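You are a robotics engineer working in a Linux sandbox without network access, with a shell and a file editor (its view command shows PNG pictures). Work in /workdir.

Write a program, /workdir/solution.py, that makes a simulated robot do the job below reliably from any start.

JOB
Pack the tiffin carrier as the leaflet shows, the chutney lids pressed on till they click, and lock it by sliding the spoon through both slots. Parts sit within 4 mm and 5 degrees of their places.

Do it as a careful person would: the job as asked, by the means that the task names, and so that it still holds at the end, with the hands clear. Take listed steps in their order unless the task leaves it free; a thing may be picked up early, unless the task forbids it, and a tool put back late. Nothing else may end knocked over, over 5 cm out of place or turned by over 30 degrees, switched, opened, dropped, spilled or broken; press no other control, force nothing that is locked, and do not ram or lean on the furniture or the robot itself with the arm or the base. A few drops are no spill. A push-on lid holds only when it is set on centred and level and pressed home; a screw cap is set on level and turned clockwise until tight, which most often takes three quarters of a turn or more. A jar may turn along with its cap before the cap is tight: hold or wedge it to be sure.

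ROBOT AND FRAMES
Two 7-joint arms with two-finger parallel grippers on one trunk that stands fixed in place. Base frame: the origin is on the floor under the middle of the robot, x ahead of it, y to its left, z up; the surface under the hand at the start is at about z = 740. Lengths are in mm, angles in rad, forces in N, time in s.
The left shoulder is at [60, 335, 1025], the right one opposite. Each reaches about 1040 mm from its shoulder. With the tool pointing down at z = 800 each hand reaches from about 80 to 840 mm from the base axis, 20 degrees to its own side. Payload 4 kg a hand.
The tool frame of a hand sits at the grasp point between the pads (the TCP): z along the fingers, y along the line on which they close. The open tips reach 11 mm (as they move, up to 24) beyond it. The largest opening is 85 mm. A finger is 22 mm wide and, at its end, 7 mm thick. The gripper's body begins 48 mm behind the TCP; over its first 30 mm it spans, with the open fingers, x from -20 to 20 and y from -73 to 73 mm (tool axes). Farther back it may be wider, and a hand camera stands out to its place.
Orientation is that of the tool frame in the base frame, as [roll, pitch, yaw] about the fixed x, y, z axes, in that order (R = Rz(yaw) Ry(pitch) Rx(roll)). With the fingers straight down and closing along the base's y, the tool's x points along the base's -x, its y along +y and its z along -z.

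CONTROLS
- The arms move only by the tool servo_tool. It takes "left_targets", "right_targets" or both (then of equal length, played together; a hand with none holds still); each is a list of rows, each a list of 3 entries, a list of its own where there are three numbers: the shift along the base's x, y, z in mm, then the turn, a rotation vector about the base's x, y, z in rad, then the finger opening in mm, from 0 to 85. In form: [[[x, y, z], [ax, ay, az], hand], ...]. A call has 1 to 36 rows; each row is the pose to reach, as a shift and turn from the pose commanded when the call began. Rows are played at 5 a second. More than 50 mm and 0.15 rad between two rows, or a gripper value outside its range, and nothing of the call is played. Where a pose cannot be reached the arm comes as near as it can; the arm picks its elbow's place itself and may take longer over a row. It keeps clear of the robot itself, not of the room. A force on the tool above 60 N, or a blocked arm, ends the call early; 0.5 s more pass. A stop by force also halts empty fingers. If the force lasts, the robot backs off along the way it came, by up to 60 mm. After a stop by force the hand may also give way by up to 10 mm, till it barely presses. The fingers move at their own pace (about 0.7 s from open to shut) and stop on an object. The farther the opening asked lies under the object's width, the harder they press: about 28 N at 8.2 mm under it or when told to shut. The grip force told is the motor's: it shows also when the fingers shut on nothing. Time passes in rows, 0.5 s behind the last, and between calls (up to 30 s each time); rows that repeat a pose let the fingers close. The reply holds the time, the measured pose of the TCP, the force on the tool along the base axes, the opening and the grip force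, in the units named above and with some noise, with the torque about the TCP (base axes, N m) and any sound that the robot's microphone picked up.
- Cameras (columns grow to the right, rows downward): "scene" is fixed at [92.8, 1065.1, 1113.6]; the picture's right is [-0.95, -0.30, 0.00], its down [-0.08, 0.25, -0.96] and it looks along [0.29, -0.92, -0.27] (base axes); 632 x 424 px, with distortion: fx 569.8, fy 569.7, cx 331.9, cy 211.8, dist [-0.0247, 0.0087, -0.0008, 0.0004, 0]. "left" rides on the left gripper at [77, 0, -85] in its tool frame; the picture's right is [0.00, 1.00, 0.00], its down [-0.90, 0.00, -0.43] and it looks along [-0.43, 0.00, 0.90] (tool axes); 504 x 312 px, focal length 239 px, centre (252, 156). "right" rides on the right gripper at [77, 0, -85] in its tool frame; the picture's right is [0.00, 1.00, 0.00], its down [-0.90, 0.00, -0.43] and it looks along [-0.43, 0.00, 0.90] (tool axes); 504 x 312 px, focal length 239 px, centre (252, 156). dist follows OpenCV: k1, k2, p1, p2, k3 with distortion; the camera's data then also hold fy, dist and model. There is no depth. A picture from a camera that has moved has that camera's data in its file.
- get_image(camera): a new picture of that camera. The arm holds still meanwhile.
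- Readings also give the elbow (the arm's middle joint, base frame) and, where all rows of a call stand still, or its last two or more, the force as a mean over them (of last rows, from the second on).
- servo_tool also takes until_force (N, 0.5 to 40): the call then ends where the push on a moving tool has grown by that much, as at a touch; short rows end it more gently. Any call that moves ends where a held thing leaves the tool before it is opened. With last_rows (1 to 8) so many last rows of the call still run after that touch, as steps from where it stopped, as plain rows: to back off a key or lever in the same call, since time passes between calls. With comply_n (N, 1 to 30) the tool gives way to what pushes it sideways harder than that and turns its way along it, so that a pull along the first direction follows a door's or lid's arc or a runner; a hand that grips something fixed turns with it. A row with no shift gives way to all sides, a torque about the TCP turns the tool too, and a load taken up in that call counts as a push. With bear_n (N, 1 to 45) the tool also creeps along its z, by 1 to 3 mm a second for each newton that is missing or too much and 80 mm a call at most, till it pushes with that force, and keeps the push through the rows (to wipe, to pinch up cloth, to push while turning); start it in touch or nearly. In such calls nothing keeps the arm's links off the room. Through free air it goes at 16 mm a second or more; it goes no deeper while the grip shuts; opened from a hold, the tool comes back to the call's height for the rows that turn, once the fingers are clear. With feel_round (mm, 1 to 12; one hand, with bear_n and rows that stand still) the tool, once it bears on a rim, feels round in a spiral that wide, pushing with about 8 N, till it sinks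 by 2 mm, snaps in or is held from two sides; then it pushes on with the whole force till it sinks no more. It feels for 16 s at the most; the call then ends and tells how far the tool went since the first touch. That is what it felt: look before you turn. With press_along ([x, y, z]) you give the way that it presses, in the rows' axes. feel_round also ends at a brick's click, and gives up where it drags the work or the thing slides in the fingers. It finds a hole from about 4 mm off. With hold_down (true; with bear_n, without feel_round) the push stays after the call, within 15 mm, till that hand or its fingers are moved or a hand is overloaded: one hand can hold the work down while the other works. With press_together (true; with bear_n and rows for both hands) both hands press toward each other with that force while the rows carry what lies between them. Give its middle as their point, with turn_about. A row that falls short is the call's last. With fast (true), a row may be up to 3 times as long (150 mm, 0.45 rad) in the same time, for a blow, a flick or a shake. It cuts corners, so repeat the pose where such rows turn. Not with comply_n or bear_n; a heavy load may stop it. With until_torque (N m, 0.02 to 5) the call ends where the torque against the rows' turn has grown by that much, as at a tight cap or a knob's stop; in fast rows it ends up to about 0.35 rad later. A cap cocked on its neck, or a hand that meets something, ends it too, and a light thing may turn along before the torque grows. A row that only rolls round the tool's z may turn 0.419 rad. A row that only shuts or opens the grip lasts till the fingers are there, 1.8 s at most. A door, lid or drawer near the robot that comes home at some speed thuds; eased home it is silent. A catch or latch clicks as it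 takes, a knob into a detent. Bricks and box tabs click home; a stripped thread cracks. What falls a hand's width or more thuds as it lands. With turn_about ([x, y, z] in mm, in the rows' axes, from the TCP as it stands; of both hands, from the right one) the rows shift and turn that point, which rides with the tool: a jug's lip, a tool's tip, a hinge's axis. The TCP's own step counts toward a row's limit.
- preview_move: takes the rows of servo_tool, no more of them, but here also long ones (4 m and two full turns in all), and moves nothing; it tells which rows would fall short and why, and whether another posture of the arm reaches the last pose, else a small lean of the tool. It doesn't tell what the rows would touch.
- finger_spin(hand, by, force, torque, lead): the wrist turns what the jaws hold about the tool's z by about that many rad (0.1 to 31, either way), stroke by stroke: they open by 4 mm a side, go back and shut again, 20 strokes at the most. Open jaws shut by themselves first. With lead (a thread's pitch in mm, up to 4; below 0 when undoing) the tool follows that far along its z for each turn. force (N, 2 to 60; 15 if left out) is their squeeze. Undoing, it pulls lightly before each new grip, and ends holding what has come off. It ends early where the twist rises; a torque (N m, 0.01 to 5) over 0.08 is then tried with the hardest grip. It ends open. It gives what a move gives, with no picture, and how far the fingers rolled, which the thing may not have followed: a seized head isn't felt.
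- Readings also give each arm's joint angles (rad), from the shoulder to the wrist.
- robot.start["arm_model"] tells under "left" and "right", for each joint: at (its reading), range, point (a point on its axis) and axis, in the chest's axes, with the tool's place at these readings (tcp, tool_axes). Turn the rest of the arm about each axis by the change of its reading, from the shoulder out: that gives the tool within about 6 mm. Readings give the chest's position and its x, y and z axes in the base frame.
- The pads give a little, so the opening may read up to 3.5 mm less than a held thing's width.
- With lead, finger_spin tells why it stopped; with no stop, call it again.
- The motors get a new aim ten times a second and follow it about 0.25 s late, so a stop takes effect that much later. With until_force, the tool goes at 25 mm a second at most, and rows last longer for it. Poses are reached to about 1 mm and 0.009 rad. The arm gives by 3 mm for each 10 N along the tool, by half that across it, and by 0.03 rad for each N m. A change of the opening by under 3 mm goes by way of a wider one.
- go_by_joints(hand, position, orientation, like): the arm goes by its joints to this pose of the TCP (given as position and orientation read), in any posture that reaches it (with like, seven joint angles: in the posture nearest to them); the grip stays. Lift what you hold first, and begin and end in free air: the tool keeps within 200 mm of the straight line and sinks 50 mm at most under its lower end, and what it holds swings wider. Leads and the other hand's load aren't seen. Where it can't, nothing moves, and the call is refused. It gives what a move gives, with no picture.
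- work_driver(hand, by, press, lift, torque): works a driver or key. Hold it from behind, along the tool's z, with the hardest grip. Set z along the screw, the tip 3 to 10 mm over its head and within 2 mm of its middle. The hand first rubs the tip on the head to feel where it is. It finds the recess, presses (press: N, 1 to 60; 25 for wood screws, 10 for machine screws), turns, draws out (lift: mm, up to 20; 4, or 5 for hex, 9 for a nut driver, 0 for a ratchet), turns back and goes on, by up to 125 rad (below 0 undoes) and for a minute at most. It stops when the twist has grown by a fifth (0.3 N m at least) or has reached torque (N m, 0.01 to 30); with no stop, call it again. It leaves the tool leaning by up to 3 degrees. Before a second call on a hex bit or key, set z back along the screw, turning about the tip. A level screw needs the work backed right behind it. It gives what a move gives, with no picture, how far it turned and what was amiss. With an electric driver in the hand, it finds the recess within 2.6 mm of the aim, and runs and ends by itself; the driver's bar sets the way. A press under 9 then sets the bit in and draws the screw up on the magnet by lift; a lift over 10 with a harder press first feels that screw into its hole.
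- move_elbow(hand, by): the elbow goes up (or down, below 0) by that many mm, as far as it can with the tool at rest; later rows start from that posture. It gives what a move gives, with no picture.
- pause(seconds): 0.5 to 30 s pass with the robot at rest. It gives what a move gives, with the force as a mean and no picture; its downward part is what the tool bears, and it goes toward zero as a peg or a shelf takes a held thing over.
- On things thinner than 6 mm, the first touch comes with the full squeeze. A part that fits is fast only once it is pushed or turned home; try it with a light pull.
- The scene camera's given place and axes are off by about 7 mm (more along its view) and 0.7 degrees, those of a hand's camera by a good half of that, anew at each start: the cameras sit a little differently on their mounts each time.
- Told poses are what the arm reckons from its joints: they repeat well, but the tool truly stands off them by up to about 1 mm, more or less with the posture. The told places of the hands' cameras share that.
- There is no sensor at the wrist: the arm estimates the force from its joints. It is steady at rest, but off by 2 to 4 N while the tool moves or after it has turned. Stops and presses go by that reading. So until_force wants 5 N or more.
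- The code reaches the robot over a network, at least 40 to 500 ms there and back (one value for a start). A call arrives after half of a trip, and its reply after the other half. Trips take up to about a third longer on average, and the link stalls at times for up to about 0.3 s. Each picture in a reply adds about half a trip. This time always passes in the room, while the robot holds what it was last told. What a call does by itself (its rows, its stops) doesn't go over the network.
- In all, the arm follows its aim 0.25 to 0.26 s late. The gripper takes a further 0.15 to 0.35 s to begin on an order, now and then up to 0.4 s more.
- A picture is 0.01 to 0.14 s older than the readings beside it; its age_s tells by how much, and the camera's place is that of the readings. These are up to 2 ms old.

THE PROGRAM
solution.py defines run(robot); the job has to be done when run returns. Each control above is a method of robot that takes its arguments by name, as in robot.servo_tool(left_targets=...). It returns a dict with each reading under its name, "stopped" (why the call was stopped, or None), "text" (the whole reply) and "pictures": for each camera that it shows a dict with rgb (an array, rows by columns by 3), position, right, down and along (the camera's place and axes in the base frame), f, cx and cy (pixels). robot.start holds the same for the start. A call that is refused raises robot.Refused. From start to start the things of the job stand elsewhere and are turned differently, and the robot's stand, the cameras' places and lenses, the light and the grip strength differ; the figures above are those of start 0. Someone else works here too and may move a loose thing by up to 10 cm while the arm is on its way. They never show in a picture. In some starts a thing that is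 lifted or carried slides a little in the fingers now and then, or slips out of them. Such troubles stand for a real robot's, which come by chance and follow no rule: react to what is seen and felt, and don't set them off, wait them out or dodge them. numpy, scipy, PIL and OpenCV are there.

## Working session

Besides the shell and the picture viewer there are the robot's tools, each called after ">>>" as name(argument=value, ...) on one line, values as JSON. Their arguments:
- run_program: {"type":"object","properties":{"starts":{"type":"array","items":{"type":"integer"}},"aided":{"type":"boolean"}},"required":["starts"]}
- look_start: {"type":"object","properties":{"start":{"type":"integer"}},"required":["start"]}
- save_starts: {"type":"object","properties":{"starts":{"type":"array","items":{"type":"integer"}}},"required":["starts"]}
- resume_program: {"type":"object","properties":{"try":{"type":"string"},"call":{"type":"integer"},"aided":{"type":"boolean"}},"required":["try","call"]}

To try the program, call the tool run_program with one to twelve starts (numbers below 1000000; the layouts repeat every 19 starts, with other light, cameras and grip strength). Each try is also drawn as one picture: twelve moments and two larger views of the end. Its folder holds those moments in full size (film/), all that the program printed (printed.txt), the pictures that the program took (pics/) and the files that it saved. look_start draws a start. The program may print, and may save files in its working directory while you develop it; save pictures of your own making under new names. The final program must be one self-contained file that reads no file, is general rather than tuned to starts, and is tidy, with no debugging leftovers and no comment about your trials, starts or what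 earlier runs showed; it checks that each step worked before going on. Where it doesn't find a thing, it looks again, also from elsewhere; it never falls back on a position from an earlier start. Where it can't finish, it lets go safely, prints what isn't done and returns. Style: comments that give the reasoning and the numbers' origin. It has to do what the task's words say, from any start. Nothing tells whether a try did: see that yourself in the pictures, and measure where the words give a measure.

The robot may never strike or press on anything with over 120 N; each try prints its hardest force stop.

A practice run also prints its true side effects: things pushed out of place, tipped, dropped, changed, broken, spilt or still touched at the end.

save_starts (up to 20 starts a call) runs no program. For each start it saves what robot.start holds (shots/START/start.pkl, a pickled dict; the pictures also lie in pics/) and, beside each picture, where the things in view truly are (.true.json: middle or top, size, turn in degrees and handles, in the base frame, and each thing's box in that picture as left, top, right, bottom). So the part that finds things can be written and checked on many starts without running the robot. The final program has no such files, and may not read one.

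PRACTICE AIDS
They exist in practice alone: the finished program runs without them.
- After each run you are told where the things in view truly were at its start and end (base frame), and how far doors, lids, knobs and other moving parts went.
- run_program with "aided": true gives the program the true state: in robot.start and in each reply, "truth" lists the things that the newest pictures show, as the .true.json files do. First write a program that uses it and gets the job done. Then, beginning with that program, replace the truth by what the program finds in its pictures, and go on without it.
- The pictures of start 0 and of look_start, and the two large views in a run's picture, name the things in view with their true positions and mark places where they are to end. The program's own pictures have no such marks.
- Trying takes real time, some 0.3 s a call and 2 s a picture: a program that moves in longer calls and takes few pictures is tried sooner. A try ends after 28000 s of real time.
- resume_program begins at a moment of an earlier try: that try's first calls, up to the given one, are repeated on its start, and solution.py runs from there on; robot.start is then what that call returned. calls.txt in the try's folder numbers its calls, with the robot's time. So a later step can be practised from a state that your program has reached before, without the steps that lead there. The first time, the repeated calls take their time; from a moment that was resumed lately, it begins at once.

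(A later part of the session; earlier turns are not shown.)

```bash
cd /workdir && cat src/k_hands.py src/k_threader.py
```

```text
# ---------------------------------------------------------------- looking, taking, putting

class Hands:
    """The two arms at the bench. One works at a time while the other waits to the side."""

    def __init__(self, robot, bench):
        self.bench = bench
        self.left, self.right = self.arms = Arm(robot, "left"), Arm(robot, "right")
        self.arm = self.left

    def get_ready(self):
        """Calibrate both cameras on the leaflet and find everything on the table."""
        for arm in self.arms:
            arm.follow([arm.pose, arm.pose + (arm.home.p[2] - arm.pose.p[2]) * Z], 150)
        for arm in self.arms:
            arm.unwind(arm.home)
        sheet, leaning, downward = None, [], []
        for arm, place, bearing in ((self.right, [500, -10, 1080], 32 * DEG), (self.left, [480, 220, 1080], -15 * DEG)):
            lean = Pose(place, turn(np.cross(-Z, level(bearing)) * 42 * DEG))
            views = []
            for yaw in (45, 135, 225, 315):
                arm.move(lean @ hand_pose((0, 0, 0), bearing + yaw * DEG), FAST)
                views.append(arm.look())
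            overview = self.overview(arm)
            arm.mount, sheet = calibrate(views + overview, sheet or find_leaflet(views))
            leaning, downward = leaning + views, downward + overview
            arm.unwind(arm.home)
        self.bench.note_leaflet(leaning + downward, sheet)
        self.bench.note_trays(downward)
        self.bench.note_all(downward)

    def overview(self, arm, shift=0.0):
        """Three pictures from 440 mm up that cover this arm's half of the table."""
        views = []
        stations = ((130, 1), (440, 1), (280, 0)) if arm is self.left else ((-40, 1), (-320, 1), (-170, 0))
        for y, straight_down in stations:
            hand = hand_pose((0, 0, 0), np.pi, -CAMERA_TILT * straight_down)
            arm.move(hand + ([475 + shift, y + shift, 1180] - hand @ MOUNT.p), FAST)
            views.append(arm.look())
        return views

    def survey(self, shift):
        views = []
        for arm in sorted(self.arms, key=lambda arm: arm is not self.arm):
            self.use(arm)
            self.travel(Pose([400, 200 * arm.sign, 1080], arm.home.R))
            arm.set_grip(85)
            views += self.overview(arm, shift)
        self.bench.note_all(views)

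    def use(self, arm):
        if arm is not self.arm:
            self.park()
            self.arm = arm

    def park(self):
        self.travel(self.arm.home)
        if abs(self.arm.joints[2]) > 0.6:  # the elbow has wandered to the side
            self.arm.unwind(self.arm.home)

    def lift_needed(self, arm, hand, heights, opening):
        """How much higher the hand must be to clear all things by 20 mm, and to keep the
        wrist 265 mm from the shoulder, which is as close as the elbow lets it come."""
        points = hand_points(opening)
        if arm.load:
            points = np.concatenate([points, arm.held @ arm.load.surface])
        points = hand @ points
        wrist = arm.wrist(hand)
        folded = np.sqrt(265 ** 2 - apart(wrist, 0) ** 2) - wrist[2] if apart(wrist, 0) < 265 else 0
        return max(0, folded, (heights(points) + 20 - points[:, 2]).max())

    def travel(self, goal, descend=True):
        """Rise, cross over as low as is safe, and come straight down to the goal."""
        arm = self.arm
        heights = self.bench.heights(arm.load, berth=140)
        way = arm.between(arm.pose, goal, level_load=bool(arm.load) and arm.load.turns != 1)
        zs = np.array([pose.p[2] + self.lift_needed(arm, pose, heights, arm.opening) for pose in way])
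        zs = maximum_filter1d(zs, 3, mode="nearest")
        zs = np.minimum(np.maximum.accumulate(zs), np.maximum.accumulate(zs[::-1])[::-1])
        way = [Pose([*pose.p[:2], z], pose.R) for pose, z in zip(way, zs)]
        if zs[0] > arm.pose.p[2] + 3:
            arm.move(way[0])
        arm.follow([arm.pose] + way, FAST)
        arm.raise_elbow()
        if descend and zs[-1] > goal.p[2] + 1:
            arm.move(goal)

    def viewpoint(self, arms, point, eyes, obstacles=None):
        """The handiest arm and hand pose to look at a point from one of these (cost, place) pairs."""
        heights = self.bench.heights(more=obstacles)
        choices = []
        for arm, (cost, eye), yaw in itertools.product(arms, eyes, angles(180, 15)[1:]):
            hand = aimed(eye, point, yaw)
            above = Pose([*hand.p[:2], max(hand.p[2], 1030)], hand.R)
            if arm.reaches(hand, 1.5) and arm.reaches(above, 1.5) and not self.lift_needed(arm, hand, heights, 85.0):
                choices.append((cost + abs(arm.winding(hand) - arm.winding(arm.pose)) + 4 * (arm is not self.arm)
                                + abs(apart(arm.wrist(hand), 0) - 450) / 100 + 6 * hand.tilt, arm, hand))
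        if not choices:
            raise Trouble("neither hand can look there")
        return min(choices, key=lambda choice: choice[0])[1:]

    def look_at(self, point, eyes):
        arm, hand = self.viewpoint(self.arms, point, eyes)
        self.use(arm)
        self.travel(hand + 30 * Z, descend=False)
        arm.grip = 85.0
        arm.move(hand)
        arm.set_grip(85)
        return arm.look()

    def look_down(self, point, height):
        """A picture from above a point, as nearly straight above as an arm gets."""
        shifts = [0 * Z] + [50 * level(angle) for angle in angles(180, 60)[1:]]
        return self.look_at(point, [(apart(shift, 0) / 25 + lift / 30, point + shift + (height + lift) * Z)
                                    for shift in shifts for lift in (0, 70, 150)])

    def inspect(self, part):
        """Look closely at a loose part; also from the side, if it may lie at a slope."""
        view = self.look_down(part.pose.p + part.top * Z, 200 + part.radius)
        guess = Pose.flat(part.pose.p, part.pose.yaw, np.mean(part.dips))
        pose, score = part.sight([view], guess, 10, np.pi if part.tint else 0.15)
        if score >= part.least_score and len(part.dips) > 1:
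            view = self.look_at(pose.p, [(abs(skew) * 10 + way / 30, pose.p + way * (level(pose.yaw + side + skew) + Z))
                                         for side in (-np.pi / 2, np.pi / 2) for skew in angles(40, 20) for way in (130, 200)])
            seen = part.sight([view], pose, 6, 0.0, dip=0.3)[0]
            dip = part.refine(part.shown_in([view], seen), Pose(seen.p, pose.R), [2, 2, 2, 0.001, 0.3, 0.001])[0].dip
            pose = Pose.flat(pose.p, pose.yaw, min(part.dips, key=lambda rest: abs(rest - dip)))
        if score < part.least_score:
            raise Trouble(f"the {part.name} is not where it was")
        part.pose = pose

    def take(self, part, plan):
        """Grip a part and lift it clear."""
        self.use(plan.arm)
        arm, width = plan.arm, plan.grip.width
        room = clearance(part.pose @ plan.take, width + 5, self.bench.obstacles(part))
        self.travel(part.pose @ plan.take + HOVER * Z, descend=False)
        arm.set_grip(width + 5 + np.clip(1.5 * (room - 2), 0, 12))
        arm.move(part.pose @ plan.take + HOVER * Z)
        pose, score = part.sight([arm.look()], part.pose, 6, 0.0)
        if score < part.least_score:
            raise Trouble(f"the {part.name} is not where it was")
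        part.pose = Pose.flat(pose.p, pose.yaw + wrap(part.pose.yaw - pose.yaw) / 2, part.pose.dip)
        part.failed_grips = part.failed_grips + [plan.grip]  # until the part is up
        if arm.feel_to(part.pose @ plan.take) > 3:
            raise Trouble(f"the fingers met something above the {part.name}")
        arm.set_grip(width - part.squeeze)
        if not arm.grip + 1.5 < arm.opening < width + 5:
            raise Trouble(f"the fingers did not close on the {part.name}")
        # The pads centre the part between them; in the other two directions the hand's miss remains.
        miss = (arm.pose.inv @ part.pose.p - plan.take.inv.p) * [1, 0, 1]
        arm.load, arm.held = part, plan.take.inv + miss
        arm.move(arm.pose + HOVER * Z, 60)
        part.failed_grips.pop()

    def check_load(self):
        """See how the part sits in the fingers now; it may have slid. Returns the view past it."""
        arm, part = self.arm, self.arm.load
        view = arm.look()
        pose, score = part.sight_held(view, view.tool @ arm.held)
        if score < 0.12:
            raise Trouble(f"the {part.name} has shifted in the fingers")
        arm.held = view.tool.inv @ pose
        return view.past(pose @ part.surface)

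    def look_past_load(self, hand):
        """See the stack from near this hand pose, from where the load hides little of it.
        The two arms' reckonings differ by up to 4 mm, so the one that carries has to look."""
        arm, top = self.arm, self.bench.top
        view = self.check_load()
        rim = top.pose @ ring(UPRIGHT_OUT, top.top * (top is not self.bench.frame))[:, 0]

        def shown(shift):
            view.camera = (hand + shift) @ arm.mount
            return arm.reaches(hand + shift) + view.sees(rim).mean() - apart(view.camera.p, top.pose.p) / 400

        self.travel(hand + max((x * X + y * Y for x in range(-180, 181, 20) for y in range(-180, 181, 20)), key=shown))
        self.bench.note_stack([self.check_load()])

    def let_go(self, wider=7.0):
        arm = self.arm
        arm.load.pose = arm.pose @ arm.held
        arm.load = arm.held = None
        arm.set_grip(arm.opening + wider)
        arm.move(arm.pose + HOVER * Z, 50)

    def set_down(self, pose):
        arm = self.arm
        self.travel(pose @ arm.held.inv + HOVER * Z)
        arm.feel_to(pose @ arm.held.inv, near=6)
        self.let_go(10)

    def nudge(self, part, plan):
        """Pinch a part in the uppermost tin lightly and slide it to where the plan has it."""
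        self.use(plan.arm)
        arm, bench, width = plan.arm, self.bench, plan.grip.width
        place = bench.top.pose.inv @ Pose([*plan.goal.p[:2], part.pose.p[2]], plan.goal.R)
        self.travel(part.pose @ plan.take + HOVER * Z, descend=False)
        arm.set_grip(width + 7)
        arm.move(part.pose @ plan.take + HOVER * Z, 70)
        bench.note_stack([arm.look()], 4)
        if arm.feel_to(bench.over_dividers(part.pose @ plan.take, width)) < 3.5:
            arm.set_grip(width - 6)
            part.pose = bench.top.pose @ place
            arm.feel_to(bench.over_dividers(part.pose @ plan.take, width))
            arm.set_grip(width + 7)
        arm.move(arm.pose + HOVER * Z, 50)

    def get_clear(self):
        """After trouble: set a held part back where it came from, and draw the hand up."""
        arm = self.arm
        arm.settle()
        if arm.load and arm.opening > arm.grip + 1.5:
            self.set_down(arm.load.pose)
        else:
            arm.load = arm.held = None
            arm.set_grip(max(arm.grip, arm.opening + 4))
            arm.move(arm.pose + HOVER * Z, 50)


# ---------------------------------------------------------------- threading the spoon

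TIP_HOME = -92.5  # where the leaflet shows the spoon's tip, along the frame's x
BOWL_X, BOWL_WIDTH = 89.5, 32.0


def spoon_at(tip):
    """The spoon's pose in the frame, on the slots' axis with its tip at this x."""
    return Pose((tip - SPOON_TIP, 0, SLOT_Z))


class Threader:
    """The slots leave the spoon's bar 2.3 mm to each side, and a miss tips the carrier before
    it is felt. So the holding hand's camera sets the spoon straight from above, and the other
    hand's camera sets its height from the side and sees whether the carrier stays put."""

    def __init__(self, hands):
        self.hands, self.bench, self.arm = hands, hands.bench, hands.arm
        self.watcher = next(arm for arm in hands.arms if arm is not hands.arm)
        self.frame = self.seen = self.bench.frame.pose
        self.carrier = closed_carrier_model(self.frame.inv @ self.bench.cover.pose)

    def hand_at(self, tip):
        return self.frame @ spoon_at(tip) @ self.arm.held.inv

    def post_watch(self):
        swept = np.concatenate([self.hand_at(tip) @ hand_points(40.0) for tip in range(-90, 100, 20)])
        point = self.frame @ (20, 0, SLOT_Z)
        eyes = [(abs(abs(bearing) - 115) / 8 + abs(rise - 80) / 15 + way / 15,
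                 point + way * level(self.frame.yaw + bearing * DEG) + rise * Z)
                for bearing in (*range(-145, -70, 10), *range(75, 150, 10)) for way in (210, 240) for rise in (80, 115)]
        hand = self.hands.viewpoint([self.watcher], point, eyes, swept)[1]
        self.watcher.set_grip(85)
        self.watcher.unwind(hand + 90 * Z)
        self.watcher.follow([self.watcher.pose, hand], 100)

    def dismiss_watch(self):
        if apart(self.watcher.pose.p, self.watcher.home.p) > 10:
            self.watcher.follow([self.watcher.pose, self.watcher.pose + 90 * Z], 100)
            self.watcher.unwind(self.watcher.home)

    def watch(self, span=2):
        """Measure how the spoon sits in the hand. Returns how far the slots have moved along
        the spoon's way since the last look."""
        arm, spoon = self.arm, self.bench.spoon
        view = self.watcher.look()
        before = self.seen
        guess = search_edges([view], self.carrier, before, 10, 1.0)[0]
        self.seen = fit_edges([view], self.carrier, guess, [3, 3, 3, 0.002, 0.002, 0.002])
        view.camera = self.frame @ self.seen.inv @ view.camera
        arm.settle()
        guess = arm.pose @ arm.held
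        grip = guess.inv @ arm.pose.p * X
        droops = [guess @ Pose.flat(grip - slid * Z, 0, -droop * DEG) @ Pose(-grip)
                  for slid in np.arange(-2, span + 0.1) for droop in np.arange(-1, span - 0.9, 0.4)]
        guess = max((search_edges([view], spoon_model, pose, 0, 1.0, blur=1.0) for pose in droops), key=score_of)[0]
        pose, score = spoon.refine([view], guess, [1, 0.01, 3, 0.001, 0.03, 0.0001])
        if score < spoon.least_score:
            raise Trouble("the spoon can't be made out from the side")
        arm.held = arm.pose.inv @ pose
        return (before.inv @ (self.seen @ (SLOT_Z * Z)))[0]

    def enter(self, face):
        """Bring the tip through the slot whose face stands at this x."""
        arm = self.arm
        for y, z in ((0, 0), (0, 1.8), (0, -1.8), (2.5, 0), (-2.5, 0), (0, 3.5), (0, -3.5)):
            arm.feel_to(self.hand_at(face + 6))
            self.watch()
            shift = self.frame.R @ (0, y, z)
            arm.move(self.hand_at(face + 4) + shift, 20)
            left = arm.feel_to(self.hand_at(face - 7) + shift)
            if self.watch() > -2.5 and left < 2:
                return
        raise Trouble("the spoon's tip does not find the slot")

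    def thread(self):
        hands, arm = self.hands, self.arm
        try:
            self.watch(10)
            hands.check_load()
            self.enter(UPRIGHT_OUT)
            self.enter(-UPRIGHT_IN)
            # As far as the pads allow, 3 mm short of the upright.
            pads = arm.held.inv @ hand_points(arm.opening)
            arm.feel_to(self.hand_at(UPRIGHT_OUT + 3 + SPOON_TIP - pads[pads[:, 2] < 25, 0].min()))
        except Trouble:
            if arm.opening > arm.grip + 1:
                arm.feel_to(self.hand_at(UPRIGHT_OUT + 25))
            raise
        self.bench.spoon.pose = arm.pose @ arm.held
        self.bench.note_packed(arm.load)
        arm.load = None
        arm.set_grip(BOWL_WIDTH + 12)
        arm.move(arm.pose + self.frame.R @ (30 * X) + HOVER * Z, 60)
```

```bash
cd /workdir && cat src/l_job.py dev/hooks.py dev/build.sh dev/ed.py dev/lg.sh
```

```text
# ---------------------------------------------------------------- the job

FRAME_FLOOR, STACK_PITCH, CAP_SEAT = 6.0, 52.0, 24.5


class Packer:
    def __init__(self, robot):
        self.robot = robot
        self.bench = Bench()
        self.hands = Hands(robot, self.bench)

    def look_at_stack(self):
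        view = self.hands.look_down(self.bench.frame.pose @ (UPRIGHT_TOP * Z), 140)
        self.bench.note_stack([view])
        return view

    def ways_in(self, part, grips, places):
        """For each arm, the ways to put a part at one of these places on the stack's top."""
        top = self.bench.top
        finger_floor = top.pose.p[2] + top.finger_floor
        return {arm: ways_to_put(arm, part, grips, [top.pose @ place for place in places],
                                 self.bench.obstacles(part), finger_floor) for arm in self.hands.arms}

    def fetch(self, parts, places):
        """Take the handiest of like parts so that it can be put at one of these places.
        Returns it, and where to let go of it in the axes of the stack's top."""
        hands, bench = self.hands, self.bench
        parts = [part for part in parts if part in bench.loose]
        if not all(part.pose for part in parts):
            raise Trouble(f"a {parts[0].name} is not to be seen")
        puts = self.ways_in(parts[0], parts[0].grips, places)
        part = min(parts, key=lambda part: best_transfer(part, part.pose, puts, bench.obstacles(part)).cost)
        for _ in range(3):
            hands.inspect(part)
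            plan, direct = plan_move(bench, part, puts)
            hands.take(part, plan)
            if direct:
                return part, bench.top.pose.inv @ plan.goal
            hands.set_down(plan.goal)
            part.pose = bench.resting(part, part.pose)
        raise Trouble(f"no grip on the {part.name} serves")

    def stack(self, part):
        """Lower a tin or the lid over the uprights."""
        hands, bench = self.hands, self.bench
        rise = FRAME_FLOOR if bench.top is bench.frame else STACK_PITCH
        self.fetch([part], [Pose(rise * Z)])
        arm = hands.arm

        def hand_at(height):
            return bench.frame.pose @ Pose(height * Z) @ arm.held.inv

        seat = bench.top.pose.p[2] + rise - TABLE
        hands.look_past_load(hand_at(UPRIGHT_TOP + 30))
        arm.move(hand_at(UPRIGHT_TOP + 30))
        hands.check_load()
        arm.move(hand_at(UPRIGHT_TOP + 6))
        arm.settle()
        shifts = [bench.frame.pose.R @ (x * X) for x in (1.5, -1.5, 3, -3)]
        # Caught on an upright's top it would tip in the fingers before that is felt, so look once more.
        arm.feel_in(hand_at(UPRIGHT_TOP - 12), 2, shifts)
        hands.check_load()
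        arm.feel_in(hand_at(seat - 4), 9, shifts)
        hands.check_load()
        if abs((arm.pose @ arm.held).p[2] - TABLE - seat) > 4.5:
            raise Trouble(f"the {part.name} is not down on its seat")
        hands.let_go(12)
        bench.note_packed(part)
        bench.top = part
        part.pose = bench.frame.pose @ Pose(seat * Z)
        self.look_at_stack()

    def lower_in(self, parts, places):
        """Bring one of like parts down to one of these places in the uppermost tin, and return it."""
        hands, bench = self.hands, self.bench
        part, place = self.fetch(parts, places)
        arm = hands.arm

        def hand_there():
            hand = bench.top.pose @ Pose([*place.p[:2], places[0].p[2]], place.R) @ arm.held.inv
            return bench.over_dividers(hand, arm.opening)

        hands.travel(hand_there() + HOVER * Z, descend=False)
        bench.note_stack([hands.check_load()])
        arm.move(Pose([*hand_there().p[:2], arm.pose.p[2]], hand_there().R))
        arm.move(hand_there() + HOVER * Z, 70)
        bench.note_stack([hands.check_load()], 4)
        arm.move(hand_there() + (HOVER - 5) * Z)
        arm.feel_in(hand_there(), 4, [2.5 * level(angle) for angle in angles(180, 90)[1:]])
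        return part

    def fill(self, parts, places):
        """Put one of like parts into the uppermost tin."""
        part = self.lower_in(parts, places)
        self.hands.let_go()
        self.bench.note_packed(part)
        part.places = places

    def true_up(self):
        """See that all in the uppermost tin sits in its place, and nudge what doesn't."""
        hands, bench = self.hands, self.bench
        parts = [part for part in bench.packed[bench.packed.index(bench.top):] if part.places]
        for tries in range(4):
            view = self.look_at_stack().through(bench.top.pose @ ring(TIN_BORE, TIN_HEIGHT)[:, 0])
            errors = {}
            for part in parts:
                guess = Pose.flat([*part.pose.p[:2], (bench.top.pose @ part.places[0]).p[2]], part.pose.yaw)
                pose, score = part.sight([view], guess, 14, 0.3)
                if score < 0.3:
                    raise Trouble(f"a {part.name} is not in its place")
                part.pose = pose
                misses = [(bench.top.pose @ place).inv @ pose for place in part.places]
                errors[part] = min(max(apart(miss.p, 0) / 2.8, abs(miss.yaw) / (5 * DEG) * (part is bench.packed[-1] and part.turns == 1)) for miss in misses)
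            part = max(errors, key=errors.get, default=None)
            if not part or errors[part] < 1 or tries == 3:
                return
            plan = best_transfer(part, part.pose, self.ways_in(part, part.nudges, part.places), bench.obstacles(part))
            if plan.cost == np.inf:
                print("no nudge")
                return
            hands.nudge(part, plan)
            part.pose = plan.goal

    def close_pot(self, colour):
        """Set a pot's lid on and press, harder step by step, till it is heard to snap."""
        hands, bench = self.hands, self.bench
        cap, pot = bench.caps[colour], bench.pots[colour]
        for arm in hands.arms:
            arm.sounds = ""
        self.lower_in([cap], [Pose(bench.top.pose.inv @ pot.pose.p + CAP_SEAT * Z)])
        arm = hands.arm
        for force in (10, 18, 26):
            arm.servo([arm.pose] * 10, bear_n=force)
            snapped = "snap" in arm.sounds or "click" in arm.sounds
            if snapped:
                break
        arm.servo([arm.pose] * 10, bear_n=3)
        if not snapped:
            raise Trouble(f"the {cap.name} did not click")
        hands.let_go()
        bench.note_packed(cap)

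    def lock(self):
        """One hand slides the spoon through the slots while the other watches from the side."""
        hands, bench = self.hands, self.bench
        self.fetch([bench.spoon], [spoon_at(UPRIGHT_OUT + 25) + (TABLE - bench.top.pose.p[2]) * Z])
        arm = hands.arm
        hands.look_past_load(bench.frame.pose @ spoon_at(-UPRIGHT_OUT) @ arm.held.inv + 70 * Z)
        hands.travel(bench.frame.pose @ spoon_at(UPRIGHT_OUT + 25) @ arm.held.inv)
        threader = Threader(hands)
        try:
            threader.post_watch()
            threader.thread()
        finally:
            threader.dismiss_watch()

    def push_home(self):
        """Take the spoon by its bowl and slide it the rest of the way."""
        hands, bench = self.hands, self.bench
        spoon = bench.spoon
        for _ in range(4):
            view = hands.look_down(bench.frame.pose @ (20, 0, UPRIGHT_TOP), 200)
            bench.note_stack([view])
            guess = Pose(((bench.frame.pose.inv @ spoon.pose.p)[0], 0, SLOT_Z - SLOT_HALF_HEIGHT + 1.5))
            spoon.pose, score = spoon.sight([view], bench.frame.pose @ guess, 8, 0.0)
            way = TIP_HOME - (bench.frame.pose.inv @ spoon.pose @ (SPOON_TIP * X))[0]
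            if score < spoon.least_score:
                raise Trouble("the spoon is not to be seen in the slots")
            if abs(way) < 1.5:
                return
            choices = [(arm, bench.frame.pose @ guess @ pinch(BOWL_X * X, BOWL_WIDTH, 10, yaw).hand)
                       for arm in hands.arms for yaw in (0, np.pi)]
            arm, hand = min(choices, key=lambda choice: (not choice[0].reaches(choice[1]), choice[0] is not hands.arm))
            hands.use(arm)
            hands.travel(hand + HOVER * Z)
            arm.set_grip(BOWL_WIDTH + 14)
            arm.feel_to(hand)
            arm.set_grip(BOWL_WIDTH - 5)
            arm.feel_to(arm.pose + bench.frame.pose.R @ (way * X))
            arm.set_grip(BOWL_WIDTH + 14)
            arm.move(arm.pose + HOVER * Z, 60)
        raise Trouble("the spoon does not go home")

    def attempt(self, step, *arguments):
        """Do a step; after trouble, look at the whole table anew and go on from what is there."""
        for tries in range(5):
            try:
                if tries:
                    self.hands.get_clear()
                    self.hands.survey(25 * (tries % 3 - 1))
                return step(*arguments)
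            except (Trouble, self.robot.Refused) as trouble:
                print(trouble)
        raise Trouble("gave up")

    def steps(self):
        bench = self.bench
        sectors = [[Pose.flat(43 * level(angle) + TIN_FLOOR * Z, angle + flip) for flip in (0, np.pi)]
                   for angle in np.array([30, 150, 210, 330, 90, 270]) * DEG]
        nests = [[Pose.flat((x, 0, TIN_FLOOR - bench.eggs[0].bottom), np.pi / 2)] for x in (-25, 25)]
        fillings = {"red": [(bench.pakodas, places) for places in sectors],
                    "yellow": [(bench.eggs, places) for places in nests],
                    "green": [([pot], [Pose((x, 0, TIN_FLOOR))]) for x, pot in zip((-32, 32), bench.pots.values())]}
        steps = []
        for colour, filling in fillings.items():
            steps.append((self.stack, bench.tins[colour]))
            for parts, places in filling:
                steps += [(self.fill, parts, places), (self.true_up,)]
        return steps + [(self.close_pot, "green"), (self.close_pot, "red"), (self.stack, bench.cover), (self.lock,), (self.push_home,)]

    def pack(self):
        bench = self.bench
        self.hands.get_ready()
        bench.frame.pose = facing(bench.frame.pose, heading(self.hands.right.shoulder - bench.frame.pose.p))
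        for step in self.steps():
            self.attempt(*step)
        self.look_at_stack()
        self.hands.park()


def run(robot):
    Packer(robot).pack()


# ---- development hooks (not part of the final program)
import pickle as _pk, sys as _sys, time as _time, traceback as _tb
np.set_printoptions(precision=1, suppress=True, linewidth=200)
_S=dict(n=0,truth=[],t=0,calls=0,t0=_time.time());_logf=open('log.txt','w')
def _log(*a):
    _logf.write(f"{_S['t']:.0f}s c{_S['calls']} "+' '.join(str(x) for x in a)+'\n');_logf.flush()
_print=print
def print(*a): _log('PRINT',*a);_print(*a)
def _who(k=2,n=2): return '_'.join(_sys._getframe(j).f_code.co_name for j in range(k+n-1,k-1,-1)).replace('<','').replace('>','')
class _Robot:
    def __init__(s,r): s.r=r;s.start=r.start;s.Refused=r.Refused
    def __getattr__(s,n):
        def f(**k):
            rep=getattr(s.r,n)(**k);_S['calls']+=1;_S['t']=rep.get('time_s',_S['t']);_S['rep']=rep
            if n=='move_elbow': _log('ELBOW',np.array(rep[k['hand']+'_joint angles']))
            if n=='get_image': _S['truth']=rep.get('truth') or []
            if rep.get('stopped'): _log('STOP',rep['stopped'][:200])
            for key in rep:
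                if 'sound' in key or 'hear' in key or 'micro' in key: _log('SOUND',key,rep[key])
            if 'bear_n' in k or _S['calls']==1: _log('TEXT',list(rep.keys()) if _S['calls']==1 else '',' | '.join(l for l in rep['text'].split('\n') if not any(w in l for w in ('joint ang','elbow','chest','orientation')))[:900])
            return rep
        return f
_look0=Arm.look
def _look(self):
    v=_look0(self);rep=_S['rep']
    name=f"v{_S['n']:03d}_{self.side[0]}_{_who()}";_S['n']+=1
    _pk.dump(dict(rep['pictures'][self.side],w=self.opening,mp=self.mount.p,mR=self.mount.R,side=self.side,truth=rep.get('truth'),q=self.joints,t=_S['t'],state=_state()),open(name+'.pkl','wb'))
    v.name=name;_log('look',name,self.pose.p,_ypr(self.pose),'w',self.opening,'q3',self.joints[2].round(1))
    return v
Arm.look=_look
def _ypr(h): return (Rotation.from_matrix(h.R@FINGERS_DOWN.T).as_euler('ZYX')*[1,-1,1]/DEG).round().astype(int)
_NM={'frame':'frame','red tin':'red-b','yellow tin':'yellow-b','green tin':'green-b','tiffin lid':'tiffin lid','spoon':'spoon','pakoda':'pakoda','egg':'egg','red pot':'tomato','green pot':'mint','green pot lid':'green pot lid','red pot lid':'red pot lid'}
def _vs_truth(part,pose):
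    T=[t for t in _S['truth'] if _NM.get(part.name,'?') in t['name']]
    if not T: return ''
    t=min(T,key=lambda t:apart(pose.p,t['centre']));c=pose@(Z*t['size'][2]/2*(part.name not in('spoon','egg')))
    return f"err {c-t['centre']} yaw {wrap(pose.yaw/DEG-t['yaw'],360/min(part.turns,1000)):.1f} ttilt {t['tilt']} dip {pose.dip/DEG:.1f}"
_sight0=Part.sight
def _sight(self,views,guess,*a,**k):
    pose,score=_sight0(self,views,guess,*a,**k)
    if len(views)<=2:
        d=guess.inv@pose
        _log('  sight',self.name,f'{score:.2f}',pose.p,f'yaw {pose.yaw/DEG:.1f} tilt {pose.tilt/DEG:.1f} moved',pose.p-guess.p,turn_vector(d.R)/DEG,_vs_truth(self,pose))
    return pose,score
Part.sight=_sight
_held0=Part.sight_held
def _held(self,view,guess):
    pose,score=_held0(self,view,guess)
    _log('  held',self.name,f'{score:.2f} moved',pose.p-guess.p,_vs_truth(self,pose))
    return pose,score
Part.sight_held=_held
def _rel():
    B=_S['P'].bench;T=_S['truth'];top=[t for t in T if _NM[B.top.name] in t['name']]
    if not top: return
    F=facing(Pose.flat(top[0]['centre'],top[0]['yaw']*DEG),B.top.pose.yaw);out=[]
    for p in B.packed[B.packed.index(B.top)+1:]:
        Q=[t for t in T if _NM[p.name] in t['name'] and apart(p.pose.p,t['centre'])<20]
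        if Q and p.places:
            m=min(((F@q).inv@Pose.flat(Q[0]['centre'],Q[0]['yaw']*DEG) for q in p.places),key=lambda m:abs(m.yaw))
            out.append(f"({m.p[0]:.1f},{m.p[1]:.1f} {m.yaw/DEG:.0f}d z{Q[0]['centre'][2]:.0f} t{Q[0]['tilt']})")
    _log('REL',B.top.name,top[0]['centre'],top[0]['yaw'],top[0]['tilt'],*out)
def _wrapm(cls,name,after):
    f0=getattr(cls,name)
    def f(self,*a,**k):
        r=f0(self,*a,**k);after(self,r,*a);return r
    setattr(cls,name,f)
_wrapm(Arm,'feel_to',lambda s,r,*a:_log('  feel_to left',round(r,1),s.pose.p-a[0].p,'z',s.pose.p[2].round(1),'F',s.force))
_wrapm(Arm,'set_grip',lambda s,r,*a:a[0]<85 and _log('  grip',round(float(a[0]),1),'->',s.opening,s.reply[s.side+'_gripper_force'],'F',s.force))
_wrapm(Bench,'note_stack',lambda s,r,*a:_log('  frame',_vs_truth(s.frame,s.frame.pose)))
_wrapm(Packer,'look_at_stack',lambda s,r,*a:_rel())
_wrapm(Hands,'nudge',lambda s,r,*a:_log('NUDGED',a[0].name,a[1].goal.p-a[0].pose.p,round(wrap(a[1].goal.yaw-a[0].pose.yaw)/DEG,1),_ypr(a[1].take),round(a[1].cost,1)))
_wrapm(Hands,'inspect',lambda s,r,*a:_log('INSPECTED',a[0].name,_vs_truth(a[0],a[0].pose)))
def _watched(s,r,*a):
    p=s.arm.pose@s.arm.held;T={t['name']:(t['centre'],t['yaw'],t['tilt']) for t in _S['truth'] if 'spoon' in t['name'] or 'frame' in t['name']}
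    _log('WATCH moved',round(r,1),'seen',(s.frame.inv@s.seen)@(190*Z),'tip',(s.frame.inv@p)@(SPOON_TIP*X),'dip',round(p.dip/DEG,2),'held',s.arm.held.inv.p,round(s.arm.held.inv.dip/DEG,2),*T.values())
_wrapm(Threader,'watch',_watched)
_plan0=plan_move
def plan_move(*a):
    t=_time.time();p,d=_plan0(*a);_log('PLAN',a[1].name,p.arm.side,'direct' if d else 'RELAY',round(p.cost,1),_ypr(p.take),'goal',p.goal.p,f'{_time.time()-t:.1f}s real {_time.time()-_S["t0"]:.0f}');return p,d
def _parts(B): return [B.frame,*B.tins.values(),B.cover,B.spoon,*B.pakodas,*B.eggs,*B.pots.values(),*B.caps.values()]
def _state():
    P=_S['P'];B=P.bench;A=_parts(B);pr=lambda p:(p.p,p.R) if p else None
    return dict(places=[p.places and [pr(q) for q in p.places] for p in A],poses=[pr(p.pose) for p in A],packed=[A.index(p) for p in B.packed],top=A.index(B.top),trays={k:pr(v) for k,v in B.trays.items()},fixed=B.fixed.astype(np.float32),
        arms=[(pr(a.mount),a.bias.copy(),a.grip,A.index(a.load) if a.load else None,pr(a.held)) for a in P.hands.arms],arm=P.hands.arms.index(P.hands.arm),calls=_S['calls'])
def _restore(P,d):
    B=P.bench;A=_parts(B);po=lambda q:Pose(*q) if q else None
    for p,q in zip(A,d['poses']): p.pose=po(q)
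    for p,q in zip(A,d['places']): p.places=q and [Pose(*x) for x in q]
    B.packed=[A[k] for k in d['packed']];B.loose=[p for p in A if p not in B.packed];B.top=A[d['top']];B.trays={k:po(v) for k,v in d['trays'].items()};B.fixed=d['fixed'].astype(float)
    for a,(m,b,g,l,h) in zip(P.hands.arms,d['arms']): a.mount,a.bias,a.grip,a.load,a.held=po(m),b,g,(None if l is None else A[l]),po(h)
    P.hands.arm=P.hands.arms[d['arm']]
_init0=Packer.__init__
def _init(self,robot): _S['P']=self;_init0(self,robot)
Packer.__init__=_init
_run0=run
def run(robot):
    try: _main(_Robot(robot))
    except Exception: _log(_tb.format_exc());_print(_tb.format_exc()[-300:])
    _print('sim',_S['t'],'real',round(_time.time()-_S['t0']),'pics',_S['n'])
_main=_run0
#!/bin/bash
# usage: build.sh [extra dev files]
cd /workdir; cat src/[a-y]_*.py dev/hooks.py "$@" > solution.py; python -m pyflakes solution.py 2>/dev/null; python -c "compile(open('solution.py').read(),'s','exec')"
def sub(f,a,b,n=1):
    f='/workdir/src/'+f+'.py';s=open(f).read();assert a in s,(f,a);open(f,'w').write(s.replace(a,b) if n==0 else s.replace(a,b,n))
def between(f,a,b,new):
    f='/workdir/src/'+f+'.py';s=open(f).read();i=s.index(a);j=s.index(b,i) if b else len(s);open(f,'w').write(s[:i]+new+s[j:])
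#!/bin/bash
# lg.sh run pattern before after
grep -v "frame err" runs/$1/log.txt | sed 's/tilt 0.[01] //; s/__look//; s/| \(left\|right\)_moment.*//' | grep -B$3 -A${4:-0} -E "$2" | cut -c1-190
```

```bash
cd /workdir; ls runs | head -80
```

```text
002_start0
003_start0
004_start0
005_start0
006_start20
006_start21
006_start23
006_start25
007_start0
007_start21
007_start24
007_start25
007_start27
007_start29
007_start31
007_start35
008_start0
008_start24
008_start27
008_start29
009_start0
010_start0
010_start1
010_start2
010_start24
010_start27
010_start29
010_start3
010_start4
010_start6
011_start0
011_start1
011_start10
011_start16
011_start3
011_start5
011_start6
011_start8
011_start9
```

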